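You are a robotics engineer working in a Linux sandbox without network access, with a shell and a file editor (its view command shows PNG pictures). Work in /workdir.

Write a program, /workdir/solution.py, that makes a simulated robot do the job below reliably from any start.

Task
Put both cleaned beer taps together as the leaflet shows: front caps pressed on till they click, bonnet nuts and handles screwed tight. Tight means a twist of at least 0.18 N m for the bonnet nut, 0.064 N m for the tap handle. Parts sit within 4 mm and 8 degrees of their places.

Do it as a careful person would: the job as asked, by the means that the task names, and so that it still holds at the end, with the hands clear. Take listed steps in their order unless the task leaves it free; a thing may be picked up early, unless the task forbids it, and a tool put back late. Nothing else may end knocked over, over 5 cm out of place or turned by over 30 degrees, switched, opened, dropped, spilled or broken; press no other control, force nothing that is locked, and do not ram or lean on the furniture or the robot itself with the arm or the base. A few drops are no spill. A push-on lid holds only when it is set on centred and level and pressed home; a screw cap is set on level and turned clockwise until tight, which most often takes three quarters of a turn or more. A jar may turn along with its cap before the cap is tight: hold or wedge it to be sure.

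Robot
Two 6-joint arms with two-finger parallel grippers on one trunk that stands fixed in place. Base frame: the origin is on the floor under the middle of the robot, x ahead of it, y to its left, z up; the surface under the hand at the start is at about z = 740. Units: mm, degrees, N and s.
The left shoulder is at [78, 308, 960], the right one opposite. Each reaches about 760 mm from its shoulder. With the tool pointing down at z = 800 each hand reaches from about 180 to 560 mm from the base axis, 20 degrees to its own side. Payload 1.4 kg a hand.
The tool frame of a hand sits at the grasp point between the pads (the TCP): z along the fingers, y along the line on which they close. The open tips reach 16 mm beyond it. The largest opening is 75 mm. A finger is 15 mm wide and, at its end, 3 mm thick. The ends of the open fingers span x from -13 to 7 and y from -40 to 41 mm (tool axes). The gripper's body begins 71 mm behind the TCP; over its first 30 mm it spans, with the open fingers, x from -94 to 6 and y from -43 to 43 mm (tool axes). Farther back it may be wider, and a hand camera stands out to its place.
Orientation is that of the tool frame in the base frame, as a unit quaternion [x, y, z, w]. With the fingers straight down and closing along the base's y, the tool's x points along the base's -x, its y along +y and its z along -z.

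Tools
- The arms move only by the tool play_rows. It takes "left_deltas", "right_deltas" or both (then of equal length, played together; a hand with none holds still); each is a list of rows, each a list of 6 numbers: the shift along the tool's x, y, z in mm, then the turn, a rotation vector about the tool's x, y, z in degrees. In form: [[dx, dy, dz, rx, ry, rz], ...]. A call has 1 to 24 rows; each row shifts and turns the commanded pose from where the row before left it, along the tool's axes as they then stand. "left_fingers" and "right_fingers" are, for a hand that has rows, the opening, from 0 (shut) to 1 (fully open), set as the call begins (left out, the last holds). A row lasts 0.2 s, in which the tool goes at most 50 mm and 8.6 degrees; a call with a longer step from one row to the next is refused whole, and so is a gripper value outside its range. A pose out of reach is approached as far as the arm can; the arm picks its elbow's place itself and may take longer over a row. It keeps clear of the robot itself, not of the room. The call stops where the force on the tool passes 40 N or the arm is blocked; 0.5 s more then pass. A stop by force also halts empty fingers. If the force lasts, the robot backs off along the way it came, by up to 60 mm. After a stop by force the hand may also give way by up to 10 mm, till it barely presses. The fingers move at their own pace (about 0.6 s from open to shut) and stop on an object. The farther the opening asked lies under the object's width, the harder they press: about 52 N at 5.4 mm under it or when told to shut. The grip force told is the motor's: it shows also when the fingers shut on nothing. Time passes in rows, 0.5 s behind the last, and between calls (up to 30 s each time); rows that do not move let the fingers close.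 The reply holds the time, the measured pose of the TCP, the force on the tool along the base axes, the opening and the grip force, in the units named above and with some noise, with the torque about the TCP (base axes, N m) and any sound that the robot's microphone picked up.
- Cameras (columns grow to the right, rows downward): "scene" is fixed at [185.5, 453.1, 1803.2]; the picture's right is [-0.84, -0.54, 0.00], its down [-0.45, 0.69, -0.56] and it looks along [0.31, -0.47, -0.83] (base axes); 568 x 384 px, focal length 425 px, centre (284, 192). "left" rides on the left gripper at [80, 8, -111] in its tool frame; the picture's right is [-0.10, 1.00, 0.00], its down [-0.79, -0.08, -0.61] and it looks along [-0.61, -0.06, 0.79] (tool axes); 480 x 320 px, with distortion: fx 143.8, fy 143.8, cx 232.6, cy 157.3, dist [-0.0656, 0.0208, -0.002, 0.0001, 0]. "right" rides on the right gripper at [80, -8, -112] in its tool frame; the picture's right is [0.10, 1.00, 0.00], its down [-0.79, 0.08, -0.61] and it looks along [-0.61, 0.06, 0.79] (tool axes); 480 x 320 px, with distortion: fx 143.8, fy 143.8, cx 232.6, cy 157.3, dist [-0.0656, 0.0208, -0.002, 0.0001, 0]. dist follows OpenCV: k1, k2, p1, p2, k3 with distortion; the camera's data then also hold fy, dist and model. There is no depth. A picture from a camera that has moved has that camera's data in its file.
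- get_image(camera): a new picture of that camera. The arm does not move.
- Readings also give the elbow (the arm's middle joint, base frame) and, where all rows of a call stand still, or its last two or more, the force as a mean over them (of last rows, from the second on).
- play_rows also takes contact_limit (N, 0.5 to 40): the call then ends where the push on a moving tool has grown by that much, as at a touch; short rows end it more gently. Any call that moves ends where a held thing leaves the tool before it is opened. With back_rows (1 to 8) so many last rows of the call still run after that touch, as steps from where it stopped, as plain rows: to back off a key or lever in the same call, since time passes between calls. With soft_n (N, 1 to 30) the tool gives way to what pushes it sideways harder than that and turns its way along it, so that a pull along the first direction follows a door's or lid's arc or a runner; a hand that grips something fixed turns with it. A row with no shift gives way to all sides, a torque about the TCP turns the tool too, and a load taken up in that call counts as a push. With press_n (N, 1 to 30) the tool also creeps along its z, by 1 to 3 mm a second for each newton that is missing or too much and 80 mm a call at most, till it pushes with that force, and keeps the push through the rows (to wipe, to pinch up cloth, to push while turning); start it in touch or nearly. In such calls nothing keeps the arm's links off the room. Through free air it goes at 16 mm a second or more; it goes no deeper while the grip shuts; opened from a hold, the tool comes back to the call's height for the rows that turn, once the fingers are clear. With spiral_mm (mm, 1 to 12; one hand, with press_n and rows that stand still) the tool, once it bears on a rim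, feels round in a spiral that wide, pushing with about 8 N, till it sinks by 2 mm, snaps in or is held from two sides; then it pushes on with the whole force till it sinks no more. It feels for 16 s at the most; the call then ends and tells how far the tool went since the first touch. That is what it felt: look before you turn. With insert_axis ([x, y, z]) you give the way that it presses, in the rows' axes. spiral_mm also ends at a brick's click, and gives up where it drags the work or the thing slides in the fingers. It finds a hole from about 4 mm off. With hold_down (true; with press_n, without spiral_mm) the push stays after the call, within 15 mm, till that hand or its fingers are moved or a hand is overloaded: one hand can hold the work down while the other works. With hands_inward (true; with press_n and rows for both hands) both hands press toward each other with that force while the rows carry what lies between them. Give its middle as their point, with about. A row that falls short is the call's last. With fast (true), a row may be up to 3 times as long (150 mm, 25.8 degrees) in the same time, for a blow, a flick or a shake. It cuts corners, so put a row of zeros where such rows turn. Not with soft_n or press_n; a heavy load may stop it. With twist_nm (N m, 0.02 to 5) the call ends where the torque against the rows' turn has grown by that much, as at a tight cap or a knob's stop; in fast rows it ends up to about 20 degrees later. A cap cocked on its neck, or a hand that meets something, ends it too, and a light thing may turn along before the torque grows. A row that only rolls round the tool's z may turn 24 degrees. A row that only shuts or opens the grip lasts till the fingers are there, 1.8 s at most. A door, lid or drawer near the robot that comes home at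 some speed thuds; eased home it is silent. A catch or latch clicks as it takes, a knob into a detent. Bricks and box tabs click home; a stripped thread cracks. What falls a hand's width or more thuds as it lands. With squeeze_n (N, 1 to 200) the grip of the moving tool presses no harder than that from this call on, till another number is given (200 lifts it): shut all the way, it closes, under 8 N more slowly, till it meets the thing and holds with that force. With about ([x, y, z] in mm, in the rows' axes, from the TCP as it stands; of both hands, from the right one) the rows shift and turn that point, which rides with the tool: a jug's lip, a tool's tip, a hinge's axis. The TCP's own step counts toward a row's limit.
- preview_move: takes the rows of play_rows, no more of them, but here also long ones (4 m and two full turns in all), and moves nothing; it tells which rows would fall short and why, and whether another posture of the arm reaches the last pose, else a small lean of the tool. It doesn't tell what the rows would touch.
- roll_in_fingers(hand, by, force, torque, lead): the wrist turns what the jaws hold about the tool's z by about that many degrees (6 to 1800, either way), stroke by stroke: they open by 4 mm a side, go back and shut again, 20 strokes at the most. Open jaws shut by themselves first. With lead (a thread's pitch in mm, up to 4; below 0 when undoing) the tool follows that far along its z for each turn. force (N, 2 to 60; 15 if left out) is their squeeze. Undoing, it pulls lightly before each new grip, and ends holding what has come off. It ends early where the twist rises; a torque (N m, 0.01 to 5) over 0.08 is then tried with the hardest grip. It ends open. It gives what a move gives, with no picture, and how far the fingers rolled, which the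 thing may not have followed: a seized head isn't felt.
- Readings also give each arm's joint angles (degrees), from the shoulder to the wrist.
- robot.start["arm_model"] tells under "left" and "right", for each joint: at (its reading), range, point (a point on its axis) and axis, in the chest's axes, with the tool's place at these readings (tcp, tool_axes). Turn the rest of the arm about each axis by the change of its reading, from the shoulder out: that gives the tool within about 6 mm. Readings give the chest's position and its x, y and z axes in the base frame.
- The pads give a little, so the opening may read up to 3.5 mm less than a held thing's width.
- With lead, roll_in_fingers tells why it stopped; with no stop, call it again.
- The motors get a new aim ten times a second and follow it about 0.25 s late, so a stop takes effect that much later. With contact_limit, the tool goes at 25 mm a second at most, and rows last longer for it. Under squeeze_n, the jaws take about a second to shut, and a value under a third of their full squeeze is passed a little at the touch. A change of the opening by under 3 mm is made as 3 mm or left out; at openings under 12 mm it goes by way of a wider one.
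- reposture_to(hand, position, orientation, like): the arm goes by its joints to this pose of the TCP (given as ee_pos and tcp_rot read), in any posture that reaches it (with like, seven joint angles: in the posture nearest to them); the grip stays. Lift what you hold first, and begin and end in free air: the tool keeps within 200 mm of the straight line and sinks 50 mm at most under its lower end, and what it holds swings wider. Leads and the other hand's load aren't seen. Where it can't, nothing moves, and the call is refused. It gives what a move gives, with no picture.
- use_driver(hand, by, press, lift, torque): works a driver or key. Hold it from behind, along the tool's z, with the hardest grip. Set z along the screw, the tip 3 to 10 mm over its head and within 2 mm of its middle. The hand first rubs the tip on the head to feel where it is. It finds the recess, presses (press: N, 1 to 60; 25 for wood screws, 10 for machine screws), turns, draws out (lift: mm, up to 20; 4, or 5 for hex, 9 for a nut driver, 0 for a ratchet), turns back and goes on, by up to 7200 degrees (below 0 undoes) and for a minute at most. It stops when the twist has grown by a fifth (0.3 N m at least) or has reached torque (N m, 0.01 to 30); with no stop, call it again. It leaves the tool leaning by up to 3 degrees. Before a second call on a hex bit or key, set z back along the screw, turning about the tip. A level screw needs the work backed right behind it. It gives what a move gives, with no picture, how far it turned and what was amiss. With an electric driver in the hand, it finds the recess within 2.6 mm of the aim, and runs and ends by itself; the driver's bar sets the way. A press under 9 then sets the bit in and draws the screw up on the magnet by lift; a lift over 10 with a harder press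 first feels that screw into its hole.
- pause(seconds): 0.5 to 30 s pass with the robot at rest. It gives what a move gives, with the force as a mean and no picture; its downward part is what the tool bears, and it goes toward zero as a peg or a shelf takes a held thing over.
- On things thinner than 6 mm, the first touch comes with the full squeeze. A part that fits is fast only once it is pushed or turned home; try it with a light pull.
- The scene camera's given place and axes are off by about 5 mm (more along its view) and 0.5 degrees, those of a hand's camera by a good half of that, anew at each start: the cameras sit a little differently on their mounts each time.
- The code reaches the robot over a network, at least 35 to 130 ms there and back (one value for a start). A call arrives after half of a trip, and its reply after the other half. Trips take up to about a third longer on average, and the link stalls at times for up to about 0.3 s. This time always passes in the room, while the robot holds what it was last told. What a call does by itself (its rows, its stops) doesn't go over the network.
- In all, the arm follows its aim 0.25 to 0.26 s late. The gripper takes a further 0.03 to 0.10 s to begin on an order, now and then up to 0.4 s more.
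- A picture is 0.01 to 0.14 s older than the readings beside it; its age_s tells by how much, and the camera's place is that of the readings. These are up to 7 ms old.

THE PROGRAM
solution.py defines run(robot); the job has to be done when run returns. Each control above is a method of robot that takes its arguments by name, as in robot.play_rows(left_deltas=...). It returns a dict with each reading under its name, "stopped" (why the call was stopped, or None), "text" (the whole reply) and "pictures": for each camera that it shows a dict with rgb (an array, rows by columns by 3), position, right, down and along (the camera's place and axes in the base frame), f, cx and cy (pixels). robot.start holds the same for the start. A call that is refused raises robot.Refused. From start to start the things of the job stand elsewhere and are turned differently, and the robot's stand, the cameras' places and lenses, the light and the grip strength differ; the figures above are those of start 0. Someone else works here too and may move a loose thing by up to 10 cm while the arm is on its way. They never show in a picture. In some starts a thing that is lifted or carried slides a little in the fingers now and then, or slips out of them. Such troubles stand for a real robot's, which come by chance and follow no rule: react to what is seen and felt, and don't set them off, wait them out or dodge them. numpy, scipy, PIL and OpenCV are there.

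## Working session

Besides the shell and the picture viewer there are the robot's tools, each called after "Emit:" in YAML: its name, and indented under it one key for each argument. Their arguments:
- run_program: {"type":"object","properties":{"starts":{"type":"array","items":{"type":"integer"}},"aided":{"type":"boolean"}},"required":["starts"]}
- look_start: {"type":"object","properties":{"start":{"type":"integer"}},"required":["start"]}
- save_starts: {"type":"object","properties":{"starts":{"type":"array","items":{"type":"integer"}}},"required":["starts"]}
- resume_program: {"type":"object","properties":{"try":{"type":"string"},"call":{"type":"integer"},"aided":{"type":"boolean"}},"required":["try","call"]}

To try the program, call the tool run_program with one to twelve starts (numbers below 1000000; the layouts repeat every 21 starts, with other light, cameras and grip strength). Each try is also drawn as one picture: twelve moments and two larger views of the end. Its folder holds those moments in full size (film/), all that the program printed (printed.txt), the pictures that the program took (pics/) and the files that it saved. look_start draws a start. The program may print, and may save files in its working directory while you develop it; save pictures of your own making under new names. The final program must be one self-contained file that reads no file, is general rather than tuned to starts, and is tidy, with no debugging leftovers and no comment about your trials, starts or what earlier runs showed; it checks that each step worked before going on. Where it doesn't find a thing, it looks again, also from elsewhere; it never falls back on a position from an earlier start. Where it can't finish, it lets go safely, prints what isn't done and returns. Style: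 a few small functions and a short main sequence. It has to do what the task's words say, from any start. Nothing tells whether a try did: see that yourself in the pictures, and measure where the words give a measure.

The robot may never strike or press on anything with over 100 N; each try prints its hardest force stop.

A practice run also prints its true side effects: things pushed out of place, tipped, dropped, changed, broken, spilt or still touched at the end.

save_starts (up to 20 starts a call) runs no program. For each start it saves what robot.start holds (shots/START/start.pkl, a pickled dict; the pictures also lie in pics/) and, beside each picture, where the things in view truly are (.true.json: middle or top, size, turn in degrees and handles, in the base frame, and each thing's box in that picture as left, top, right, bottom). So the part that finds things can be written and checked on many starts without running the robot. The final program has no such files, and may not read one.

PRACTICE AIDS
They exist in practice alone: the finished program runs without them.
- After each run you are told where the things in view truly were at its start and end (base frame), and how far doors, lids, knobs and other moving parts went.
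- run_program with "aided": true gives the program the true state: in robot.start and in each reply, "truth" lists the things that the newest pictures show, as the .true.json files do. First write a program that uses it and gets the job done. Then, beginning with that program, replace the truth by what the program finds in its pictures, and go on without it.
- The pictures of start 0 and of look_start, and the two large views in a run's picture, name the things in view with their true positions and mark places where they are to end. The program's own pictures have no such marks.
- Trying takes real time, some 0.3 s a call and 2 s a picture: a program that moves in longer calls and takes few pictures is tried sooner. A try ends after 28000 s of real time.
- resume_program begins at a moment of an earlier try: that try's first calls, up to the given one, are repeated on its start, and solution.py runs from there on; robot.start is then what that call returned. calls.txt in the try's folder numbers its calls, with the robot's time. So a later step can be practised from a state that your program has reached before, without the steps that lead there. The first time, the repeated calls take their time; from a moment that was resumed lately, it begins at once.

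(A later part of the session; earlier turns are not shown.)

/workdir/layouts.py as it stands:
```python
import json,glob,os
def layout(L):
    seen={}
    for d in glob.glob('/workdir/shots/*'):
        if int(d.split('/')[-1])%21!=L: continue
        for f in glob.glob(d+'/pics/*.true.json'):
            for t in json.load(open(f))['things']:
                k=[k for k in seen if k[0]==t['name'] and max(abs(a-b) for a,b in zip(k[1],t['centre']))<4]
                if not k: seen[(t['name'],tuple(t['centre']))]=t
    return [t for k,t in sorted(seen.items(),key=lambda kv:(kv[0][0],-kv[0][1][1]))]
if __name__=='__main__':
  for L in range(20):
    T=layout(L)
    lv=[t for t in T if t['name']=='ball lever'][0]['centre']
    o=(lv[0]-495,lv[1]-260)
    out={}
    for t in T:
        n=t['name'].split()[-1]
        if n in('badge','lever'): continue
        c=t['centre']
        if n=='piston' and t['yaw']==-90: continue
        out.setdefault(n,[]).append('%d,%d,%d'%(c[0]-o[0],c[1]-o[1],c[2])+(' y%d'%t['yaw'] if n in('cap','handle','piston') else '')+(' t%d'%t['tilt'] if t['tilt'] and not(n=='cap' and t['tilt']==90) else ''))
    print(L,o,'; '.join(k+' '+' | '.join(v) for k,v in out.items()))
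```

```bash
cd /workdir; cat src/base.py src/vision.py
```

```text
import functools
import itertools

import cv2
import numpy as np
from scipy.ndimage import gaussian_filter1d
from scipy.spatial import ConvexHull
from scipy.spatial.distance import cdist
from scipy.spatial.transform import Rotation

# ---------------------------------------------------------------- geometry

X, Y, Z = np.eye(3)


def vec(*v):
    return np.array(v, float)


def norm(v):
    return np.linalg.norm(v, axis=-1)


def unit(v):
    return v / np.maximum(norm(v), 1e-12)[..., None]


def turn(rotvec):
    """Rotation matrix of a rotation vector in degrees."""
    return cv2.Rodrigues(np.radians(np.asarray(rotvec, float)))[0]


def turn_of(R):
    return Rotation.from_matrix(R).as_rotvec(degrees=True)


def frame(p=(0, 0, 0), R=np.eye(3)):
    T = np.eye(4)
    T[:3, :3], T[:3, 3] = R, p
    return T


def spin(rotvec):
    return frame(R=turn(rotvec))


inv = np.linalg.inv


def apply(T, points):
    return np.asarray(points, float) @ T[:3, :3].T + T[:3, 3]


def shifted(T, by):
    return frame(T[:3, 3] + by, T[:3, :3])


def nudged(T, step, pivot=None):
    """T turned by step[3:] about the pivot (else its own origin) and shifted by step[:3], along the outer axes."""
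    pivot = T[:3, 3] if pivot is None else pivot
    R = turn(step[3:])
    return frame(pivot + R @ (T[:3, 3] - pivot) + step[:3], R @ T[:3, :3])


def step_to(A, B):
    """The step for which nudged(A, step) is B."""
    return np.r_[B[:3, 3] - A[:3, 3], turn_of(B[:3, :3] @ A[:3, :3].T)]


def tool(p, yaw=0, pitch=0):
    """Tool pose whose z leans by pitch from straight down toward the heading yaw."""
    return frame(p, turn(Z * yaw) @ turn(-Y * pitch) @ np.diag([-1., 1, -1]))


# ---------------------------------------------------------------- shapes, and matching them to pictures

ANY, NOT_GREEN, BRIGHT, DARK = vec(0, 0, 0), vec(1.5, -3, 1.5), vec(.4, .2, .4), vec(-.3, -.4, -.3)


def edge(a, b, n1=X, n2=-X, cue=ANY, trust=1.):
    """Marks along the edge from a to b between faces with the normals n1 and n2; without those, a bare line."""
    a, b = np.array(a, float), np.array(b, float)
    n = int(norm(b - a) / 1.2) + 1
    return np.c_[a + (b - a) * (np.arange(n)[:, None] + .5) / n, np.tile(np.r_[(b - a) / n, n1, n2, cue, trust], (n, 1))]


class Solid:
    """Convex solid. cue: colour weights that are higher inside its outline than outside; trust: weight of its edges."""

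    def __init__(self, corners, cue=ANY, trust=1.):
        self.corners, self.cue, self.trust = np.array(corners, float), cue, trust
        hull = ConvexHull(self.corners)
        self.planes = np.unique(hull.equations.round(5), axis=0)
        marks = []
        for i, j in zip(*np.nonzero(hull.neighbors > np.arange(len(hull.neighbors))[:, None])):
            a, b = hull.points[np.delete(hull.simplices[i], j)]
            n1, n2 = hull.equations[[i, hull.neighbors[i, j]], :3]
            if n1 @ n2 < .9999:
                marks.append(edge(a, b, n1, n2, cue, trust))
        self.marks = np.vstack(marks)


def box(x, y, z, *look):
    return Solid(list(itertools.product(x, y, z)), *look)


def rod(a, b, radii, *look, sides=20):
    """Cylinder or cone from a to b."""
    a, b = np.array(a, float), np.array(b, float)
    u, v = np.linalg.svd([b - a])[2][1:]
    ring = np.array([u * np.cos(t) + v * np.sin(t) for t in np.arange(sides) * 2 * np.pi / sides])
    radii = np.broadcast_to(radii, 2)
    return Solid(np.vstack([a + radii[0] * ring, b + radii[1] * ring]), *look)


class Shape:
    """Rigid set of solids and bare lines."""

    def __init__(self, solids, lines=()):
        self.solids = solids
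        self.marks = np.vstack([np.zeros((0, 16))] + [s.marks for s in solids if s.trust] + list(lines))
        self.balls = np.reshape([np.r_[s.corners.mean(0), norm(s.corners - s.corners.mean(0)).max()] for s in solids], (-1, 4))

    def hides(self, eye, points, margin):
        """Which points lie behind a solid grown by margin."""
        hidden = np.zeros(len(points), bool)
        rays, centres = unit(points - eye), self.balls[:, :3] - eye
        near = (centres ** 2).sum(1) - np.maximum(rays @ centres.T, 0) ** 2 < (self.balls[:, 3] + 2 * abs(margin)) ** 2
        for solid, chosen in zip(self.solids, near.T):
            if chosen.any():
                a = solid.planes @ np.r_[eye, 1] - margin
                b = points[chosen] @ solid.planes[:, :3].T + solid.planes[:, 3] - margin
                t = a / np.where(a == b, 1e-9, a - b)
                enter = np.where(a > 0, np.where(b < 0, t, 2), 0).max(1)
                hidden[chosen] |= enter < np.where((a < 0) & (b > 0), t, 1).min(1)
        return hidden

    def gaps(self, points, most):
        """Distance of each point from the solids, told up to most."""
        gaps = np.full(len(points), float(most))
        near = cdist(self.balls[:, :3], points) < self.balls[:, 3:] + most
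        for solid, chosen in zip(self.solids, near):
            if chosen.any():
                gaps[chosen] = np.minimum(gaps[chosen], (points[chosen] @ solid.planes[:, :3].T + solid.planes[:, 3]).max(1))
        return gaps


class Picture:
    """A picture with its camera's pose; screens lists the (shape, pose, margin) that block parts of the view."""

    def __init__(self, shot):
        self.rgb = shot["rgb"].astype(np.float32)
        self.pose = frame(shot["position"], Rotation.from_matrix(np.transpose([shot["right"], shot["down"], shot["along"]])).as_matrix())
        self.f, self.centre = shot["f"], vec(shot["cx"], shot["cy"])
        self.dist = np.array(shot.get("dist", np.zeros(5)), float)
        self.screens = []

    @property
    def eye(self):
        return self.pose[:3, 3]

    def pixels(self, points):
        """Where the points show; far outside for those that the lens cannot see."""
        c = (points - self.eye) @ self.pose[:3, :3]
        depth = np.maximum(c[..., 2], np.hypot(c[..., 0], c[..., 1]) / 2.6)
        x, y = c[..., 0] / depth, c[..., 1] / depth
        k1, k2, p1, p2, k3 = self.dist
        r2 = x * x + y * y
        g = 1 + r2 * (k1 + r2 * (k2 + r2 * k3))
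        return self.centre + self.f * np.stack([x * g + 2 * p1 * x * y + p2 * (r2 + 2 * x * x),
                                                y * g + p1 * (r2 + 2 * y * y) + 2 * p2 * x * y], -1)

    def inside(self, uv, border=3):
        return ((uv > border) & (uv < vec(*self.rgb.shape[1::-1]) - 1 - border)).all(-1)

    def screened(self, points):
        hidden = np.zeros(len(points), bool)
        for shape, pose, margin in self.screens:
            hidden |= shape.hides(apply(inv(pose), self.eye), apply(inv(pose), points), margin)
        return hidden

    def colours(self, uv):
        flat = uv.reshape(len(uv), -1, 2).astype(np.float32)
        return cv2.remap(self.rgb, flat, None, cv2.INTER_CUBIC, borderMode=cv2.BORDER_REPLICATE).reshape(uv.shape[:-1] + (3,))

    def outline(self, shape, pose, most):
        """Visible edge points of a shape: places, pixels, outward normals in the picture, cues and trusts."""
        eye, m = apply(inv(pose), self.eye), shape.marks
        sight = unit(eye - m[:, :3])
        facing = np.c_[(sight * m[:, 6:9]).sum(1), (sight * m[:, 9:12]).sum(1)]
        rim = facing[:, 0] * facing[:, 1] < 0
        keep = rim | ((facing.min(1) > 0) & ((m[:, 6:9] * m[:, 9:12]).sum(1) < .8))
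        m, rim = m[keep], rim[keep]
        points = apply(pose, m[:, :3])
        uv = self.pixels(points)
        along = self.pixels(apply(pose, m[:, :3] + m[:, 3:6] * .1)) - uv
        length = norm(along) * 10 * self.inside(uv)
        i = np.flatnonzero(np.diff(np.cumsum(length) // max(1.5, length.sum() / most), prepend=0))
        i = i[~(shape.hides(eye, m[i, :3], -.1) | self.screened(points[i]))]
        normals = unit(along[i])[:, ::-1] * (1, -1)
        outward = self.pixels(apply(pose, m[i, :3] + .1 * (m[i, 6:9] + m[i, 9:12]))) - uv[i]
        normals *= np.where((outward * normals).sum(1) < 0, -1, 1)[:, None]
        return points[i], uv[i], normals, m[i, 12:15] * rim[i, None], m[i, 15] * np.where(rim[i], 1, .6)

    def edges_across(self, uv, normals, cues, reach):
        """Offsets and strengths of the clearest edges on each normal."""
        s = np.arange(-reach - 2, reach + 2.01, .5)
        sideways = normals[:, None, None, ::-1] * (1, -1) * vec(-1, 0, 1)[:, None]
        strip = self.colours(uv[:, None, None] + s[:, None, None] * normals[:, None, None] + sideways)
        profile = strip.mean(2)
        slope = gaussian_filter1d(profile, 1.1, axis=1, order=1) * 2
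        size = np.where(cues.any(1)[:, None], -(slope * cues[:, None]).sum(2), norm(slope) / 1.7)
        askew = (norm(strip[:, :, 2] - strip[:, :, 0]) / 2 / (norm(slope) + 3)) ** 2
        contrast = np.maximum(size - 1.5, 0) / (profile.mean(2) + 40)
        a, b, c = size[:, :-2], size[:, 1:-1], size[:, 2:]
        strength = (contrast / (contrast + .05) * np.exp(-askew / .3))[:, 1:-1] * ((b > a) & (b >= c))
        offset = s[1:-1] + .25 * (a - c) / np.minimum(a - 2 * b + c, -1e-6)
        best = np.argsort(-strength, 1)[:, :2 + int(reach / 4)]
        return np.take_along_axis(offset, best, 1), np.take_along_axis(strength, best, 1)


def align(A, offsets, strengths, trust, seeds, widths):
    """Climbs from each seed x to where the shifts A x meet edges; gives the best x, its score and the edges' weights."""
    x = seeds
    squares = (A[:, :, None] * A[:, None]).reshape(len(A), -1)
    for width in widths:
        miss = offsets - (x @ A.T)[..., None]
        pull = strengths * np.exp(-.5 * np.minimum((miss / width) ** 2, 50))
        total = pull.sum(2) + .15
        weight = (1 - .15 / total) * trust
        score = np.log(total / .15) @ trust - (x ** 2).sum(1) / 2
        H = (weight @ squares).reshape(len(x), x.shape[1], -1) / width ** 2 + np.eye(x.shape[1])
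        g = ((pull * miss).sum(2) / total * trust) @ A / width ** 2 - x
        x = x + np.linalg.solve(H, g[..., None])[..., 0]
    best = score.argmax()
    return x[best], score[best], weight[best]


class Match:
    """Pose of a shape from its edges in pictures. The columns of freedom are the steps by which it may be off."""

    def __init__(self, pictures, shape, pose, freedom, pivot=None, most=700):
        self.pose, self.step, self.support, self.seen, self.score = pose, np.zeros(6), 0, 0, 0
        self.information = np.zeros((6, 6))
        pivot = pose[:3, 3] if pivot is None else pivot
        x = np.zeros(freedom.shape[1])
        for limit in (24, 5, 1.5):
            views = [(p,) + p.outline(shape, self.pose, most / len(pictures) * (.6 if limit > 5 else 1)) for p in pictures]
            views = [v for v in views if len(v[1])]
            if not views:
                return
            J = np.vstack([self.shifts(p, points, uv, normals, pivot + self.step[:3]) for p, points, uv, normals, *_ in views])
            A = J @ freedom
            spread = np.percentile(norm(A), 80)
            reach = np.clip(np.ceil(3 * spread), 1.5, limit)
            offsets, strengths = map(np.vstack, zip(*[p.edges_across(uv, normals, cues, reach) for p, _, uv, normals, cues, _ in views]))
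            trust = np.concatenate([v[-1] for v in views])
            trust = trust * min(.5, 100 / trust.sum())
            seeds = x + np.random.default_rng(0).normal(size=(1 + int(8 * reach) * (limit > 5), len(x))) * 1.2
            seeds[0] = x
            widths = np.r_[np.geomspace(max(reach / 4, .6), .6, 8), .5, .5]
            x, self.score, weight = align(A, offsets + (A @ x)[:, None], strengths, trust, seeds, widths)
            self.step = freedom @ x
            self.pose = nudged(pose, self.step, pivot)
        self.information = J.T @ (J * weight[:, None]) / .5 ** 2
        self.support, self.seen = weight.sum() / trust.sum(), len(J)
        self.views, self.weight = views, weight / trust

    @staticmethod
    def shifts(picture, points, uv, normals, pivot):
        """How far each edge point moves along its normal for a unit step of the shape."""
        slope = np.stack([((picture.pixels(points + .05 * e) - uv) * normals).sum(1) / .05 for e in (X, Y, Z)], 1)
        return np.c_[slope, np.radians(np.cross(points - pivot, slope))]
```

```bash
cd /workdir; cat src/models.py src/arm.py src/rec.py
```

```text
# ---------------------------------------------------------------- the station, the parts and the gripper
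# The station's frame has its origin on the table, midway between the taps' necks; x points away from the robot.

LEFT, RIGHT = 1, -1
TAP_Y, BORE_Z, NECK_TOP, SPIGOT_X = 58, 100.5, 126.5, -29
BAR_TOP, SLOT_X, SLOT_Y = 128, 55.1, 112
TRAY_Y, TRAY_TOP = 300, 10
UNSEEN = (ANY, 0)


def span(middle, half):
    return middle - half, middle + half


def station_side(side):
    y, tray = side * TAP_Y, side * TRAY_Y
    return [
        box((-175, 54.7), span(tray, 100), (1, TRAY_TOP), NOT_GREEN),
        box(span(-60, 11.9), span(tray + 60, 11.9), (9, 30.3), ANY, .7),
        box(span(12, 9.8), span(tray - 40, 14.8), (9, 28.3), ANY, .7),
        box((-144, -106.5), span(tray + 60, 3.5), (9, 21.5), ANY, .5),
        rod((12, tray + 60, 9), (12, tray + 60, 22), 3.5, *UNSEEN, sides=8),
        box(span(-123, 12), span(tray, 9), (9, 17), *UNSEEN),
        rod((55, side * 100, 5), (55, side * 100, 76), 9, ANY, .3),
        box(span(SLOT_X, 3.5), span(side * SLOT_Y, 7.7), (BAR_TOP - 1, BAR_TOP + .2)),
        rod((35.3, y, BORE_Z), (41, y, BORE_Z), 17.1, ANY, .5),
        rod((-21.3, y, BORE_Z), (36, y, BORE_Z), 13.9),
        rod((SPIGOT_X + 1, y, BORE_Z), (-20, y, BORE_Z), 9.7, ANY, .5),
        rod((SPIGOT_X, y, BORE_Z), (-27, y, BORE_Z), 8.2),
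        rod((0, y, BORE_Z), (0, y, NECK_TOP), 12),
        rod((0, y, NECK_TOP - 1), (0, y, NECK_TOP + .2), 9, ANY, .5),
        rod((21.3, y, 90), (4.8, y, 46), 6, ANY, .5),
        box((15, 37), (y + side * 14, y + side * 32), (82, 105), *UNSEEN)]


STATION = Shape([box((-8.6, 91.1), span(0, 140), (1.5, 5.5), ANY, .7), box((40.2, 70), span(0, 134.7), (74.8, BAR_TOP))]
                + station_side(LEFT) + station_side(RIGHT))


def turned(axis, profile, *look):
    """Convex body of revolution, from pairs of a place along the axis and a radius."""
    rings = [rod(axis * a, axis * b, (r, s)).corners for (a, r), (b, s) in zip(profile, profile[1:])]
    return Solid(np.unique(np.vstack(rings).round(6), axis=0), *look)


def hole(axis, at, radius):
    return rod(axis * at * .9, axis * (at + np.sign(at) * .2), radius, DARK)


class Kind:
    """A kind of part, in a frame that lies along the station's when it is in place.

    axis: what it is round about; grip: the point between the pads; width: the opening there."""

    def __init__(self, name, solids, axis, grip, width):
        self.name, self.shape, self.axis, self.grip, self.width = name, Shape(solids), axis, vec(*grip), width
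        self.corners = np.vstack([s.corners for s in solids])


BRASS = vec(.9, .1, -1)
PISTON = Kind("piston", [box((-15, 26), span(0, 5.5), span(0, 5.5), BRASS), rod(X * -34, X * -14, 3.5, ANY, .6),
                         rod(X * 25.9, X * 34, (5.3, 1.5), ANY, .5), box((-.5, 7.5), span(0, 2.5), (4, 5.7), DARK)],
              None, (-10, 0, 0), 11)
CAP = Kind("front cap", [turned(X, [(-10, 11), (-8, 13.2), (10, 13.2)]), hole(X, 10, 10.3)], X, (-2, 0, 0), 26.5)
LEVER = Kind("ball lever", [rod(Z * -6, Z * 34, 3.9), rod(Z * -34, Z * -16, 2.5, ANY, .5),
                            turned(Z, [(-11 - 8 * np.cos(a), 8 * np.sin(a)) for a in np.linspace(.35, 2.65, 7)])],
             Z, (0, 0, 22), 8)
WASHER = Kind("ball washer", [rod(Z * -6, Z * 6, 8), hole(Z, 6, 4.4), hole(Z, -6, 4.4)], Z, (0, 0, 3), 16)
NUT = Kind("bonnet nut", [turned(Z, [(-11, 16.2), (8.5, 16.2), (11, 14)]), hole(Z, 11, 4.6), hole(Z, -11, 12.3)],
           Z, (0, 0, 2), 32.5)
COLLAR = Kind("brass collar", [rod(Z * -6, Z * 6, 10), hole(Z, 6, 4.6), hole(Z, -6, 4.6)], Z, (0, 0, 3), 20)
HANDLE = Kind("tap handle", [turned(Z, [(-47, 8), (28, 12.8), (38, 12.5), (44, 9.5), (47, 5)]), hole(Z, -47, 4.3)],
              Z, (0, 0, -5), 21)
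BADGE = Kind("badge", [rod((-3, 0, 10.7), (3, 0, 10.7), 24.8, sides=32), box(span(0, 2.8), span(0, 7), (-35.5, -12))],
             None, (0, 0, 10.7), 49.6)

PAD = vec(1, 0, 9)
FINGER = [(7, 16, 1.5), (-3.5, 16, 1.5), (7, -14, 6.3), (-29, -14, 3), (7, -54, 22.5), (-60, -54, 20)]


@functools.lru_cache(None)
def gripper(opening):
    """What the gripper hides from its own camera."""
    solids = [box((-96, 10), span(0, 46), (-92, -68), *UNSEEN), rod((-44, 0, -220), (-44, 0, -90), 31, *UNSEEN, sides=10),
              box((-96, 10), span(0, opening / 2 + 27), (-74, -52), *UNSEEN)]
    for side, piece in itertools.product((LEFT, RIGHT), (FINGER[:4], FINGER[2:])):
        solids.append(Solid([(x, side * (opening / 2 + y), z) for x, z, thick in piece for y in (0, thick)], *UNSEEN))
    return Shape(solids)


def gripper_edges(side):
    """The edges that the open gripper shows to its own camera; the right one mirrors the left."""
    both = [[(7.6, 36.4, 8.7), (7.6, 39.3, -43.3)], [(-8.9, 36.9, 8.7), (-40.9, 38.4, -29.3)],
            [(7.6, 38.7, 14.7), (7.6, 43.8, -13.7), (7.6, 60, -53), (7.6, 60.7, -61.3)]]
    lines = both + [np.multiply(line, (1, -1, 1)) for line in both] + [
        [(-38.5, 27.4, -86), (-38.5, 27.4, -108)], [(-35, -26.6, -86), (-35, -26.6, -108)],
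        [(3, -56, -66.8), (-29, -56, -66.8)], [(7.1, -2, -74.7), (7.1, -22, -74.7)], [(7.1, 5, -64.6), (7.1, 26, -64.6)]]
    return Shape([], [edge(*np.multiply(ends, (1, side, 1))) for line in lines for ends in zip(line, line[1:])])


@functools.lru_cache(None)
def hand_balls(opening):
    """Balls (x, y, z, radius) that cover the hand with room to spare, but for the finger tips."""
    finger = [(6, 1, 15, 1), (1.5, 1, 15, 1), (-2.5, 1, 15, 1), (5, 1.5, 8, 2), (-1, 1.5, 8, 2), (-8, 1.5, 8, 2),
              (4, 2, 0, 3.5), (-5, 2, 0, 3.5), (-14, 2, 0, 3.5), (3, 3, -10, 5), (-10, 3, -10, 5), (-22, 3, -10, 5)]
    finger += [(x, 5, -22, 8) for x in (1, -15, -31)] + [(x, 8, -37, 12) for x in (-2, -22, -42)]
    finger += [(x, 12, -57, 17) for x in (-5, -30, -55, -75)]
    balls = [(x, side * (opening / 2 + y), z, r) for x, y, z, r in finger for side in (LEFT, RIGHT)]
    balls += [(x, y, -81, 22) for x in (-6, -31, -57, -82) for y in (-32, 0, 32)]
    balls += [(-44, 0, -115, 38), (-44, 0, -165, 46), (-44, 0, -200, 46), (84, 0, -116, 27)]
    return np.array(balls + [(x, 0, -150 + x * .35, 14) for x in (0, 25, 50)], float)


# ---------------------------------------------------------------- the arms

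JOINTS = [0, 1, 3, 4, 5, 6]


class Trouble(Exception):
    """A step did not go as planned."""


def wrapped(angle):
    return (angle + 180) % 360 - 180


class Chain:
    """Kinematics of one arm as its motors see it, in the robot's base frame."""

    def __init__(self, start, name):
        model = start["arm_model"][name]
        chest = frame(start["chest position"], np.transpose(start["chest axes"]))
        self.at = np.array(model["at"])[JOINTS]
        self.limits = np.array(model["range"])[JOINTS].T
        self.points = apply(chest, model["point"])[JOINTS]
        self.axes = unit(np.array(model["axis"])[JOINTS] @ chest[:3, :3].T)
        self.tcp = chest @ frame(model["tcp"], Rotation.from_matrix(np.transpose(model["tool_axes"])).as_matrix())

    def links(self, q):
        """Tool pose, and the joints' points and axes."""
        T, points, axes = np.eye(4), [], []
        for point, axis, angle in zip(self.points, self.axes, q - self.at):
            points.append(apply(T, point))
            axes.append(T[:3, :3] @ axis)
            R = turn(axis * angle)
            T = T @ frame(point - R @ point, R)
        return T @ self.tcp, np.array(points), np.array(axes)

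    def pose(self, q):
        return self.links(q)[0]

    def jacobian(self, q, at=(0, 0, 0)):
        T, points, axes = self.links(q)
        return np.vstack([np.radians(np.cross(axes, apply(T, at) - points)).T, axes.T])

    def load(self, q):
        """Torque of the arm's own weight on each joint, N m."""
        T, p, axes = self.links(q)
        centres = np.array([p[0], (p[1] + p[2]) / 2, (p[2] + p[3]) / 2, (p[3] + p[4]) / 2, p[5], apply(T, (-42, 0, -100))])
        weights = np.triu(np.ones((6, 6))) * vec(0, 1.47, .98, .47, .4, .7) * 9.81e-3
        levers = weights @ centres - weights.sum(1)[:, None] * p
        return levers[:, 0] * axes[:, 1] - levers[:, 1] * axes[:, 0]

    def solve(self, T):
        """Joint angles for one or many tool poses, and the degrees left to the nearest limit."""
        p, axes = self.points, self.axes
        wrist = p[5] + axes[5] * (axes[5] @ (p[4] - p[5]))

        def in_plane(T):
            """The wrist's place and axes in the arm's upright plane, as complex numbers."""
            M = T @ inv(self.tcp)
            w, roll = M[..., :3, :3] @ wrist + M[..., :3, 3] - p[0], M[..., :3, :3] @ axes[5]
            out = unit(w * (1, 1, 0))
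            flat = lambda v: (v * out).sum(-1) + 1j * v[..., 2]
            pitch = flat(roll) / abs(flat(roll))
            swing = np.einsum("...i,...ij->...j", out * pitch.imag[..., None] - Z * pitch.real[..., None], M[..., :3, :3])
            return (flat, flat(w), pitch, -np.arctan2(out[..., 1], out[..., 0]), -np.arcsin((roll * np.cross(Z, out)).sum(-1).clip(-1, 1)),
                    -np.arctan2(np.cross(axes[4], swing) @ axes[5], swing @ axes[4]))

        flat, w0, pitch0, *angles0 = in_plane(self.tcp)
        _, w, pitch, *angles = in_plane(T)
        upper, fore = flat(p[2] - p[1]), flat(p[3] - p[2])
        reach = w - (w0 - flat(p[3] - p[0])) * pitch / pitch0 - flat(p[1] - p[0])
        bend = np.arccos(np.clip((abs(reach) ** 2 - abs(upper) ** 2 - abs(fore) ** 2) / (2 * abs(upper * fore)), -1, 1))
        elbow = bend + np.angle(fore / upper)
        shoulder = -np.angle(reach / (upper + fore * np.exp(-1j * elbow)))
        base, swing, roll = (a - a0 for a, a0 in zip(angles, angles0))
        q = wrapped(self.at + np.degrees(np.stack([base, shoulder, elbow, -np.angle(pitch / pitch0) - shoulder - elbow, swing, roll], -1)))
        return q, np.minimum(np.minimum(q - self.limits[0], self.limits[1] - q).min(-1), (np.degrees(bend) - 12) / 2)


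class Calibration:
    """Kalman filter for where the tool and its camera truly are in the station's frame."""

    BASE, ZERO, BEND, MOUNT, WANDER = (slice(i, i + 6) for i in range(0, 30, 6))
    SPREAD = np.r_[15, 15, 5, .7, .7, 1.5, 1.5, 1.5, 1.5, 2.5, 2, 2, 0, .15, .25, .6, .4, .3,
                   2, 2, 2, .35, .35, .35, .8, .8, .8, .2, .2, .2]

    def __init__(self, chain, station, mount):
        self.chain, self.base, self.nominal_mount = chain, inv(station), mount
        self.x, self.P = np.zeros(30), np.diag(self.SPREAD ** 2)
        self.last = chain.at

    def tool(self, q, x=None):
        x = self.x if x is None else x
        T = self.chain.pose(q + x[self.ZERO] + x[self.BEND] * self.chain.load(q))
        return nudged(self.base @ nudged(T, x[self.BASE], self.chain.points[0]), x[self.WANDER])

    def mount(self, x=None):
        return nudged(self.nominal_mount, (self.x if x is None else x)[self.MOUNT])

    def rough(self, T):
        """Joint angles and their margins for many poses at once."""
        q, margin = self.chain.solve(inv(nudged(np.eye(4), self.x[self.BASE], self.chain.points[0])) @ inv(self.base) @ T)
        return q - self.x[self.ZERO], margin - 3

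    def solve(self, T):
        q = self.rough(T)[0]
        for _ in range(3):
            aim = self.chain.pose(q)
            q = q + self.chain.solve(aim @ inv(self.tool(q)) @ T)[0] - self.chain.solve(aim)[0]
        if abs(step_to(self.tool(q), T)).max() > 1 or (q != q.clip(*self.chain.limits)).any():
            raise Trouble("a pose is out of reach")
        return q

    def travel(self, q):
        """What the model leaves unexplained is forgotten as the arm moves on."""
        keep = np.ones(30)
        keep[self.WANDER] = .9 * np.exp(-norm(q - self.last) / 30)
        self.x, self.last = self.x * keep, q
        self.P = self.P * np.outer(keep, keep) + np.diag(self.SPREAD ** 2 * (1 - keep ** 2))

    def sight(self, picture, shape, camera, doubt=0.):
        """Matches a shape in whose frame the camera should be at camera(x); gives the match and the update."""
        picture.pose = camera(self.x)
        H = np.array([step_to(picture.pose, camera(self.x + .01 * e)) * 100 for e in np.eye(30)]).T
        extra = np.diag(vec(1, 1, 1, .3, .3, .3) * doubt) ** 2
        S = H @ self.P @ H.T + extra
        match = Match([picture], shape, np.eye(4), np.linalg.cholesky(S) * 1.3, picture.eye)
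        found = inv(match.pose) @ picture.pose
        gain = self.P @ H.T @ np.linalg.inv(S)
        after = np.linalg.inv(np.linalg.inv(S) + match.information)
        return match, found, gain @ step_to(picture.pose, found), gain @ (S - after) @ gain.T


import pickle, time, traceback
class Rec:
    """dev only: records calls"""
    def __init__(s, robot):
        s._r = robot; s.start = robot.start; s.Refused = robot.Refused; s.log = []; s.notes = []
    def __getattr__(s, name):
        f = getattr(s._r, name)
        def g(**kw):
            r = f(**kw)
            s.log.append((name, kw, dict(r)))
            return r
        return g
    def note(s, *a): s.notes.append((len(s.log),) + a)
    def save(s): pickle.dump(dict(start=s.start, log=s.log, notes=s.notes), open('log.pkl', 'wb'))
def run(robot):
    R = Rec(robot); t = time.time()
    try: main(R)
    except Exception: traceback.print_exc()
    R.save(); print('real', round(time.time() - t), 'cpu', round(time.process_time()))
```

```bash
cd /workdir; cat src/arm0.py | sed -n 1,142p; sed -n '/^class Arm/,/^import pickle/p' solution.py
```

```text
JOINTS = [0, 1, 3, 4, 5, 6]


class Chain:
    """Kinematics of one arm, as its motors see it."""

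    def __init__(self, start, side):
        model = start["arm_model"][side]
        chest = frame(start["chest position"], np.transpose(start["chest axes"]))
        self.at = np.array(model["at"])[JOINTS]
        self.limits = np.array(model["range"])[JOINTS].T
        self.points = apply(chest, model["point"])[JOINTS]
        self.axes = unit(np.array(model["axis"])[JOINTS] @ chest[:3, :3].T)
        self.tcp = chest @ frame(model["tcp"], Rotation.from_matrix(np.transpose(model["tool_axes"])).as_matrix())

    def links(self, q):
        """Tool pose, and the joints' points and axes."""
        T, points, axes = np.eye(4), [], []
        for point, axis, angle in zip(self.points, self.axes, q - self.at):
            points.append(apply(T, point))
            axes.append(T[:3, :3] @ axis)
            R = turn(axis * angle)
            T = T @ frame(point - R @ point, R)
        return T @ self.tcp, np.array(points), np.array(axes)

    def pose(self, q):
        return self.links(q)[0]

    def jacobian(self, q, at=(0, 0, 0)):
        T, points, axes = self.links(q)
        return np.vstack([np.radians(np.cross(axes, apply(T, at) - points)).T, axes.T])

    def solve(self, T, q):
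        """Joint angles for T near q, and what is left of the error."""
        weight = vec(1, 1, 1, 4, 4, 4)
        for _ in range(40):
            error = step_to(self.pose(q), T) * weight
            if abs(error).max() < .01:
                break
            J = self.jacobian(q) * weight[:, None]
            dq = np.linalg.solve(J.T @ J + .02 * np.eye(6), J.T @ error)
            q = np.clip(q + dq * min(1, 20 / abs(dq).max()), *self.limits)
        return q, abs(error).max()


class Arm:
    SAG = vec(0, .15, .35, -.15, 0, 0)
    KNEE = vec(.13, .1, .16, .2, .08, .14)
    GAIN = vec(.92, .95, .98, .86, .73, .89)
    SCATTER = vec(.07, .13, .17, .12, .07, .07)

    def __init__(self, robot, side):
        self.robot, self.side = robot, side
        self.chain = Chain(robot.start, side)
        self.read(robot.start)
        self.command = self.chain.pose(self.q)

    def read(self, reply):
        self.reply = reply
        T = frame(reply[self.side + "_ee_pos"], Rotation.from_quat(reply[self.side + "_tcp_rot"]).as_matrix())
        self.q = self.chain.solve(T, np.array(reply[self.side + "_joint angles"])[JOINTS])[0]
        self.width = reply[self.side + "_gripper_width"]

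    def friction(self, q):
        points = self.chain.links(q)[1]
        out = (points[2:4] - points[1]) @ np.cross(self.chain.links(q)[2][1], Z)
        return vec(.42, np.clip(.51 + .00176 * out.sum(), .6, 1.8), .98, .98, .75, .78)

    def reposture(self, T):
        self.read(self.robot.reposture_to(hand=self.side, position=T[:3, 3].tolist(),
                                          orientation=Rotation.from_matrix(T[:3, :3]).as_quat().tolist()))
        self.command = T

    def play(self, aims, **options):
        rows = []
        for q in aims:
            goal = self.chain.pose(np.clip(q - self.SAG, *self.chain.limits))
            step = step_to(self.command, goal)
            n = int(max(np.linalg.norm(step[:3]) / 48, np.linalg.norm(step[3:]) / 8.4)) + 1
            for _ in range(n):
                rows.append((step.reshape(2, 3) / n @ self.command[:3, :3]).ravel().tolist())
                self.command = nudged(self.command, step / n)
        for i in range(0, len(rows), 24):
            self.read(self.robot.play_rows(**{self.side + "_deltas": rows[i:i + 24]}, **options))
            if self.reply["stopped"]:
                raise RuntimeError(self.reply["stopped"])

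    def follow(self, path):
        path = np.vstack([self.q, path])
        lead = np.zeros(6)
        aims = []
        for a, b in zip(path, path[1:]):
            lead = np.clip(lead + (b - a) / .15, -1, 1)
            aims.append(b + lead * self.friction(b))
        self.play(aims + [aims[-1], path[-1]])

    def line(self, goal, speed=30):
        start = self.chain.pose(self.q)
        step = step_to(start, goal)
        n = int(max(np.linalg.norm(step[:3]), np.linalg.norm(step[3:]) * 5.5) / speed * 1.4) + 2
        path, q = [], self.q
        for t in np.sin(np.linspace(-np.pi / 2, np.pi / 2, n + 1)[1:]) / 2 + .5:
            q, miss = self.chain.solve(nudged(start, step * t), q)
            if miss > 1:
                raise RuntimeError("out of reach")
            path.append(q)
        self.follow(path)

    def pulse(self, dq, extra=0):
        want = np.maximum(abs(dq), 1e-3) / self.GAIN
        beyond = self.KNEE * np.log(np.expm1(np.minimum(want / self.KNEE, 200)))
        aim = self.q + np.sign(dq) * (self.friction(self.q) + beyond + extra)
        self.play([aim, aim, self.q + dq * .8])

    def best_step(self, error, tolerance, J):
        """Joint step with the least expected error; joints that would only add scatter stay still."""
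        A, b = J / tolerance[:, None], error / tolerance
        gain = (A ** 2).sum(0)
        best = (b @ b, np.zeros(6))
        for used in itertools.product((False, True), repeat=6):
            used = np.array(used)
            if used.any():
                dq = np.zeros(6)
                B = A[:, used]
                dq[used] = np.linalg.solve(B.T @ B + np.diag(.04 * gain[used]), B.T @ b)
                cost = ((b - A @ dq) ** 2).sum() + gain[used] @ (self.SCATTER ** 2 + .04 * dq ** 2)[used]
                best = min(best, (cost, dq), key=lambda c: c[0])
        return best[1]

    def settle(self, goal, tolerance):
        extra = np.zeros((2, 6))
        for i in range(12):
            error = step_to(self.chain.pose(self.q), goal)
            if (abs(error) < tolerance).all():
                return i
            dq = self.best_step(error, tolerance, self.chain.jacobian(self.q))
            if not dq.any():
                return -i
            before, way = self.q, (dq > 0).astype(int)
            self.pulse(dq, extra[way, range(6)])
            extra[way, range(6)] += np.clip(.6 * (dq - self.q + before) * np.sign(dq), -.3, .3)
        return 12
class Arm:
    """Moves one arm to true poses, in spite of the friction in its soft joints."""

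    SAG = vec(0, .15, .35, -.15, 0, 0)
    KNEE = vec(.13, .1, .16, .2, .08, .14)
    GAIN = vec(.92, .95, .98, .86, .73, .89)
    SCATTER = vec(.07, .13, .17, .12, .07, .07)

    def __init__(self, robot, side, station):
        self.robot, self.side = robot, side
        self.chain = Chain(robot.start, side)
        self.read(robot.start)
        self.command = self.chain.pose(self.q)
        self.model = Calibration(self.chain, station, inv(self.command) @ Picture(robot.start["pictures"][side]).pose)

    def read(self, reply):
        self.reply = reply
        T = frame(reply[self.side + "_ee_pos"], Rotation.from_quat(reply[self.side + "_tcp_rot"]).as_matrix())
        self.q = self.chain.solve(T, np.array(reply[self.side + "_joint angles"])[JOINTS])[0]
        self.width = reply[self.side + "_gripper_width"]

    @property
    def pose(self):
        return self.model.tool(self.q)

    def look(self):
        """A picture, placed by the station's edges in it; the calibration learns from it."""
        picture, model = Picture(self.robot.get_image(camera=self.side)["pictures"][self.side]), self.model
        model.travel(self.q)
        picture.screens = [(gripper(self.width), self.pose, 3)]
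        match, found, dx, dP = model.sight(picture, STATION, lambda x: model.tool(self.q, x) @ model.mount(x))
        self.innovation = step_to(picture.pose, found)
        self.match = match
        if match.support > .4:
            model.x, model.P = model.x + dx, model.P - dP
            picture.pose = self.pose @ model.mount()
        picture.screens = [(gripper(self.width), self.pose, 3)]
        return picture

    def friction(self, q):
        _, points, axes = self.chain.links(q)
        out = (points[2:4] - points[1]) @ np.cross(axes[1], Z)
        return vec(.42, np.clip(.51 + .00176 * out.sum(), .6, 1.8), .98, .98, .75, .78)

    def reposture(self, q):
        T = self.chain.pose(q)
        self.read(self.robot.reposture_to(hand=self.side, position=T[:3, 3].tolist(),
                                          orientation=Rotation.from_matrix(T[:3, :3]).as_quat().tolist(),
                                          like=np.insert(q, 2, 0).tolist()))
        self.command = T

    def play(self, aims, **options):
        rows = []
        for q in aims:
            goal = self.chain.pose(np.clip(q - self.SAG, *self.chain.limits))
            step = step_to(self.command, goal)
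            n = int(max(norm(step[:3]) / 48, norm(step[3:]) / 8.4)) + 1
            for _ in range(n):
                rows.append((step.reshape(2, 3) / n @ self.command[:3, :3]).ravel().tolist())
                self.command = nudged(self.command, step / n)
        for i in range(0, len(rows), 24):
            self.read(self.robot.play_rows(**{self.side + "_deltas": rows[i:i + 24]}, **options))
            if self.reply["stopped"]:
                raise Trouble(self.reply["stopped"])

    def fingers(self, opening, rows=3, **options):
        self.read(self.robot.play_rows(**{self.side + "_deltas": [[0] * 6] * rows, self.side + "_fingers": opening / 75}, **options))

    def follow(self, path):
        path = np.vstack([self.q, path])
        lead, aims = np.zeros(6), []
        for a, b in zip(path, path[1:]):
            lead = np.clip(lead + (b - a) / .15, -1, 1)
            aims.append(b + lead * self.friction(b))
        self.play(aims + [aims[-1], path[-1]])

    def line(self, goal, speed=30):
        start = self.pose
        step = step_to(start, goal)
        n = int(max(norm(step[:3]), norm(step[3:]) * 5.5) / speed * 1.4) + 2
        path, q = [], self.q
        for t in np.sin(np.linspace(-np.pi / 2, np.pi / 2, n + 1)[1:]) / 2 + .5:
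            q, miss = self.model.solve(nudged(start, step * t), q)
            if miss > 1:
                raise Trouble("out of reach")
            path.append(q)
        self.follow(path)


import pickle, time, traceback
```

```bash
cd /workdir; cat t21.py; cat dev.py; cat src/e2.py; cat geo.py; python3 layouts.py | head -60
```

```text
from dev import *
use('base','vision','models','arm')
D=load('009_start0');rng=np.random.default_rng(0)
for h in('left','right'):
    ch=Chain(D['start'],h)
    Q=rng.uniform([-50,0,30,-80,20,-110],[50,80,120,80,160,110],(300,6));T=np.array([ch.pose(q) for q in Q])
    t=time.time();q,m=ch.solve(T);print(time.time()-t,np.percentile(abs(q-Q),95,axis=0),np.percentile([abs(step_to(ch.pose(a),b)) for a,b in zip(q,T)],95,axis=0))
    C=Calibration(ch,frame((555,-100,740)),np.eye(4));C.x=rng.normal(size=30)*C.SPREAD;e=[];t=time.time()
    for q in Q[:50]:
        try: e.append(abs(C.solve(C.tool(q))-q).max())
        except Trouble: e.append(99)
    print((time.time()-t)/50,np.sort(e)[-6:])
import pickle,numpy as np,cv2,glob,json,sys,time
np.set_printoptions(precision=2,suppress=True,linewidth=200)
def load(run): return pickle.load(open(f'/workdir/runs/{run}/log.pkl','rb'))
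def use(*names,g=None):
    g=sys._getframe(1).f_globals if g is None else g
    for n in names: exec(compile(open(f'/workdir/src/{n}.py').read(),f'src/{n}.py','exec'),g)
def show(pic,items,sc=3,crop=None,flip=True,most=3000):
    """items: (shape,pose[,colour]) outlines over the picture"""
    im=np.clip(pic.rgb[...,::-1],0,255).astype(np.uint8)
    x0,y0,x1,y1=crop or (0,0,im.shape[1],im.shape[0])
    M=np.array([[1/sc,0,x0+.5/sc-.5],[0,1/sc,y0+.5/sc-.5]])
    im=cv2.warpAffine(im,M,(int((x1-x0)*sc),int((y1-y0)*sc)),flags=cv2.INTER_CUBIC|cv2.WARP_INVERSE_MAP)
    for it in items:
        o=pic.outline(it[0],it[1],most)
        for u in (o[1]-(x0,y0)+.5)*sc-.5: cv2.circle(im,tuple(int(round(a*8)) for a in u),3,it[2] if len(it)>2 else (0,0,255),-1,cv2.LINE_AA,3)
    return np.ascontiguousarray(im[::-1,::-1]) if flip else im
def around(pic,p,w,h=None):
    u=pic.pixels(np.array(p,float)).round().astype(int);h=h or w
    return (u[0]-w,u[1]-h,u[0]+w,u[1]+h)
def label(im,t): cv2.putText(im,str(t),(3,14),0,.5,(0,255,255),1); return im
def sheet(ims,cols,out='/workdir/pics/a.png'):
    from mont import mont
    mont(ims,out,1,cols)
def pics(run,tag=None,side=None,g=None):
    g=sys._getframe(1).f_globals if g is None else g
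    D=load(run);out=[]
    for n in D['notes']:
        if n[1]=='pic' and tag in(None,n[3]) and side in(None,n[2]):
            r=D['log'][n[0]-1][2];p=g['Picture'](r['pictures'][n[2]]);p.given=p.pose;p.pose=n[4];p.tool=n[5];p.width=n[6];p.note=n;p.truth=r.get('truth');p.side=n[2];p.tag=n[3];p.run=run
            p.screens=[(g['gripper'](p.width),p.tool,3)];out.append(p)
    return out
def ortho(pic,O,u,v,ur,vr,sc=6,step=10,gain=None):
    """view of plane O+a*u+b*v, a right, b up, with grid"""
    a=ur[0]+(np.arange(int((ur[1]-ur[0])*sc))+.5)/sc;b=vr[1]-(np.arange(int((vr[1]-vr[0])*sc))+.5)/sc
    P=np.array(O,float)+a[None,:,None]*np.array(u,float)+b[:,None,None]*np.array(v,float)
    uv=pic.pixels(P).astype(np.float32)
    im=cv2.remap(pic.rgb[...,::-1],uv,None,cv2.INTER_LANCZOS4)
    im=(np.clip(im/255,0,1)**(gain or .7)*255).astype(np.uint8)
    for A in range(int(np.ceil(ur[0]/step))*step,int(ur[1])+1,step):
        x=int(round((A-ur[0])*sc));cv2.putText(im,str(A),(x-10,im.shape[0]-3),0,.35,(0,255,255),1)
        for B in range(int(np.ceil(vr[0]/step))*step,int(vr[1])+1,step):
            y=int(round((vr[1]-B)*sc));cv2.drawMarker(im,(x,y),(0,0,255),0,5)
    for B in range(int(np.ceil(vr[0]/step))*step,int(vr[1])+1,step):
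        cv2.putText(im,str(B),(1,int((vr[1]-B)*sc)+4),0,.35,(0,255,255),1)
    return im
def allpics(g,runs=('009_start0','009_start2','009_start4','009_start13')):
    return [p for r in runs for p in pics(r,g=g)]
def db(name='db.pkl'):
    g=sys._getframe(1).f_globals;out=[];G={}
    for d in pickle.load(open('/workdir/'+name,'rb')):
        p=g['Picture'].__new__(g['Picture']);p.__dict__.update(d);p.rgb=p.rgb.astype(np.float32)
        w=round(p.width);G[w]=G.get(w) or g['gripper'](w);p.screens=[(G[w],p.tool,3)];out.append(p)
    return out
def best(P,pt,direction,n=3,power=3,pad=25):
    """pictures that see pt from about this direction, near"""
    pt=np.array(pt,float);d=np.array(direction,float);d/=np.linalg.norm(d);sc=[]
    Q=pt+pad*np.array([[0,0,0],[1,0,0],[-1,0,0],[0,1,0],[0,-1,0],[0,0,1],[0,0,-1]])
    for p in P:
        v=p.eye-pt;r=np.linalg.norm(v)
        ok=p.inside(p.pixels(Q)).all() and not p.screened(Q).any()
        sc.append(ok*max(0,v@d/r)**power/r)
    return [P[i] for i in np.argsort(sc)[::-1][:n]]
def main(robot):
    lv = [t['centre'] for t in robot.start['truth'] if t['name']=='ball lever'][0]
    o = np.array([lv[0]-495, lv[1]-(260 if lv[1]>0 else -340), 0])
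    robot.note('o', o)
    A = [Arm(robot, 'left', frame(o)), Arm(robot, 'right', frame(o))]
    def pic(a, tag):
        p = a.look(); robot.note('pic', a.side, tag, p.pose, a.pose, a.width, a.innovation, a.match.support, [(b.pose,b.width) for b in A])
    def cam(a, eye, yaw, pitch, tag):
        T = tool((0,0,0), yaw, pitch); T = shifted(T, np.array(eye) - apply(T, a.model.mount()[:3,3]))
        try: a.line(T)
        except Trouble as e: print(tag, e); return
        pic(a, tag)
    home = lambda sg: tool(vec(300, sg*400, 960) - o, 0, 20)
    for a, sg in zip(A, (1, -1)): a.reposture(a.model.solve(home(sg), a.q)[0])
    for a, sg, ty, tap in ((A[0], 1, 200, -40), (A[1], -1, -400, -160)):
        cam(a, (370, ty, 960), 0, 20, 'far')
        cam(a, (400, ty, 920), -sg*30, 30, 'far')
        for w in (75, 56, 38, 19, 0, 75):
            a.fingers(w, 5); pic(a, 'finger')
        for eye, yaw, pitch in (((400, 60, 830), 0, 65), ((400, 0, 815), 10, 70), ((420, -50, 820), -10, 70), ((470, 55, 860), 0, 60), ((470, -20, 820), 20, 75), ((500, -30, 840), -20, 70), ((430, 110, 820), -40, 70),((430, 0, 800), 40, 80)):
            cam(a, (eye[0], ty+eye[1], eye[2]), yaw, pitch, 'tray')
        cam(a, (400, ty, 950), 0, 40, 'far')
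        cam(a, (400, tap+sg*100, 950), -sg*20, 40, 'far')
        for eye, yaw, pitch in (((430, 0, 900), 0, 70), ((450, 0, 845), 0, 90), ((465, 30, 845), -20, 90), ((470, 0, 890), 0, 80), ((500, 0, 915), 0, 75), ((535, 0, 925), 0, 70), ((550, 50, 920), -20, 70), ((540, 70, 915), -60, 70), ((470, 90, 900), -50, 70), ((480, 90, 850), -50, 88)):
            cam(a, (eye[0], tap+sg*eye[1], eye[2]), sg*yaw, pitch, 'tap')
        cam(a, (400, tap+sg*100, 950), -sg*20, 40, 'far')
        a.line(home(sg))
    mid = -o[1]
    for (a, b, sg) in ((A[0], A[1], 1), (A[1], A[0], -1)):
        P = vec(420, mid*.5-50, 900)
        a.line(tool(P, 0, 60)); pic(a, 'far'); b.fingers(0)
        cam(b, P+(-10, -sg*260, 0), sg*70, 60, 'side')
        cam(b, P+(-10, -sg*210, 10), sg*85, 55, 'side')
        a.fingers(0, 5); pic(a, 'finger'); pic(b, 'side')
        cam(b, P+(0, -sg*170, 10), sg*85, 65, 'side')
        cam(b, P+(-10, -sg*260, 0), sg*70, 60, 'side')
        b.line(home(-sg)); a.line(home(sg)); a.fingers(75); b.fingers(75)
import numpy as np, cv2, pickle, json, glob
from scipy.spatial.transform import Rotation as Rot
from layouts import layout
OFF={}
def off(s):
    L=s%21
    if L not in OFF:
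        lv=[t for t in layout(L) if t['name']=='ball lever'][0]['centre']
        OFF[L]=np.array([lv[0]-495,lv[1]-260,0.])
    return OFF[L]
class Cam:
    def __init__(s,p):
        s.p=np.array(p['position'],float); R=np.array([p['right'],p['down'],p['along']],float).T
        s.R=Rot.from_matrix(R).as_matrix()
        s.f,s.cx,s.cy=p['f'],p['cx'],p['cy']; s.dist=np.array(p.get('dist',np.zeros(5)),float); s.rgb=p.get('rgb')
    def proj(s,P):
        c=(np.asarray(P,float)-s.p)@s.R
        x,y=c[...,0]/c[...,2],c[...,1]/c[...,2]
        k1,k2,p1,p2,k3=s.dist; r2=x*x+y*y; g=1+r2*(k1+r2*(k2+r2*k3))
        return np.stack([s.cx+s.f*(x*g+2*p1*x*y+p2*(r2+2*x*x)),s.cy+s.f*(y*g+p1*(r2+2*y*y)+2*p2*x*y)],-1)
def start(s): return pickle.load(open(f'/workdir/shots/{s}/start.pkl','rb'))
def ortho(cam,P):
    uv=cam.proj(P).astype(np.float32)
    return cv2.remap(cam.rgb,uv[...,0],uv[...,1],cv2.INTER_CUBIC)
0 (0.0, 0.0) washer 457,198,756 | 478,-24,746; nut 520,188,761 | 499,-456,761; collar 399,56,746 | 415,-527,746; cap 446,134,763 y-105 | 478,-395,763 y-74; handle 567,260,797 y-90 | 583,-319,761 y31 t86
1 (-50.0, 150.0) washer 557,314,746 | 432,-454,756; nut 521,150,761 | 496,-409,761; collar 466,-65,746 | 538,-228,749 t24; cap 429,152,763 y-81 | 408,-376,763 y-84; handle 556,235,761 y-19 t87 | 567,-340,797 y-90
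2 (-50.0, 50.0) washer 508,-106,746 | 548,-588,746; nut 504,176,761 | 487,-414,761; collar 563,350,746 | 662,-540,746; cap 447,165,763 y-98 | 412,-426,763 y-101; handle 567,243,761 y96 t87 | 567,-340,797 y-90
3 (-50.0, 100.0) washer 589,-14,752 | 466,-162,746; nut 460,143,761 | 515,-391,761; collar 671,233,746 | 382,-379,756; cap 470,212,763 y-85 | 427,-426,763 y-60; handle 549,215,761 y-97 t87 | 567,-340,797 y-90
4 (-50.0, 150.0) washer 395,202,756; nut 431,151,761 | 526,-468,761; collar 694,-72,746 | 663,-379,746; cap 432,200,768 y-90 | 403,-432,760 y11 t180; handle 486,183,761 y-91 t87 | 548,-377,761 y87 t87
5 (-50.0, 50.0) washer 468,1,746 | 578,-526,746 t180; nut 493,149,761 | 501,-388,761; collar 429,-84,746 | 328,-408,746; cap 423,175,763 y-111 | 481,-440,763 y-106; handle 567,260,797 y-90 | 567,-340,797 y-90
6 (0.0, 100.0) washer 518,322,746 | 435,-206,746; nut 480,148,761 | 472,-455,761; collar 369,119,746 | 620,-390,746; cap 407,230,764 y-87 | 427,-358,763 y92; handle 580,203,761 y104 t86 | 567,-369,761 y48 t87; piston 425,-339,767 y-88
7 (0.0, 0.0) washer 325,-545,746; nut 483,176,761 | 478,-446,761; collar 448,-26,746 | 447,-158,746; cap 422,154,764 y66 | 489,-382,763 y-103; handle 578,250,761 y113 t87 | 578,-367,761 y-104 t87
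8 (-50.0, 100.0) washer 481,-141,746; nut 488,189,761 | 473,-449,761; collar 474,339,746 | 654,-382,746; cap 501,139,763 y-120 | 460,-356,763 y76; handle 537,236,761 y-93 t87 | 557,-374,761 y33 t87; piston 425,-339,767 y-87
9 (-50.0, 0.0) washer 509,-42,746 | 602,-292,748 t90; nut 471,148,761 | 492,-420,761; collar 493,-6,746 | 639,-390,746 t180; cap 476,203,763 y-102 | 416,-441,763 y-88; handle 587,234,761 y69 t86 | 567,-340,797 y-90
10 (0.0, 100.0) washer 495,-24,746 | 421,-537,746; nut 489,169,761 | 477,-412,761; collar 386,-129,746 | 512,-238,746; cap 431,142,763 y-70 | 418,-436,763 y-68; handle 581,226,761 y-1 t86 | 567,-340,797 y-90
11 (-50.0, 50.0) washer 465,-524,746; nut 501,159,761 | 495,-427,761; collar 449,-19,746 | 334,-372,746; cap 428,147,763 y-112 | 428,-424,763 y-108; handle 578,231,761 y-105 t87 | 550,-322,761 y126 t87
12 (-50.0, 50.0) washer 479,-224,746; nut 503,174,761 | 486,-449,761; collar 724,198,746 | 329,-232,746; cap 437,169,763 y-80 | 534,-389,763 y-102; handle 552,269,761 y-126 t87 | 567,-340,797 y-90
13 (-50.0, 100.0) washer 338,79,746 | 606,-332,756; nut 454,151,761 | 434,-456,761; collar 489,-96,746 | 510,-571,746; cap 519,146,763 y-97 | 531,-409,763 y-69; handle 568,224,761 y28 t87 | 567,-340,797 y-90
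14 (-50.0, 50.0) washer 463,-46,746 | 482,-217,746; nut 523,151,761 | 497,-449,761; collar 482,369,746 | 458,-177,746; cap 464,165,763 y-118 | 408,-413,763 y-92; handle 571,230,761 y-164 t87 | 567,-340,797 y-90
15 (0.0, 100.0) washer 501,-248,746 | 316,-411,746; nut 504,148,761 | 482,-420,761; collar 426,4,746 | 618,-491,751 t41; cap 482,213,763 y-80 | 413,-433,763 y-75; handle 590,234,761 y-65 t86 | 562,-378,761 y-62 t87
16 (-50.0, 50.0) washer 509,-172,746; nut 507,130,761 | 439,-454,761; collar 419,-7,746 | 563,-497,756; cap 425,170,763 y-82 | 458,-391,763 y-91; handle 550,250,761 y100 t87 | 564,-383,761 y142 t87
17 (0.0, -50.0) washer 523,152,756 | 450,-538,746; nut 495,201,761 | 497,-400,761; collar 475,-41,746 | 441,-167,746; cap 431,166,763 y-96 | 477,-454,763 y-74; handle 567,260,797 y-90 | 567,-340,797 y-90
18 (-50.0, 150.0) washer 338,152,746 | 362,-35,746; nut 505,197,761 | 515,-398,761; collar 647,114,746 | 474,-205,746; cap 408,230,760 y-164 t180 | 426,-433,763 y-75; handle 567,260,797 y-90 | 567,-340,797 y-90; piston 425,260,767 y-91
19 (-50.0, 100.0) washer 357,-48,746 | 527,-88,748 t90; nut 505,188,761 | 492,-449,761; collar 477,47,746 | 367,-213,746; cap 443,149,763 y-91 | 443,-399,768 y-83 t91; handle 567,260,797 y-90 | 589,-371,761 y-109 t87; piston 425,259,767 y-69
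```

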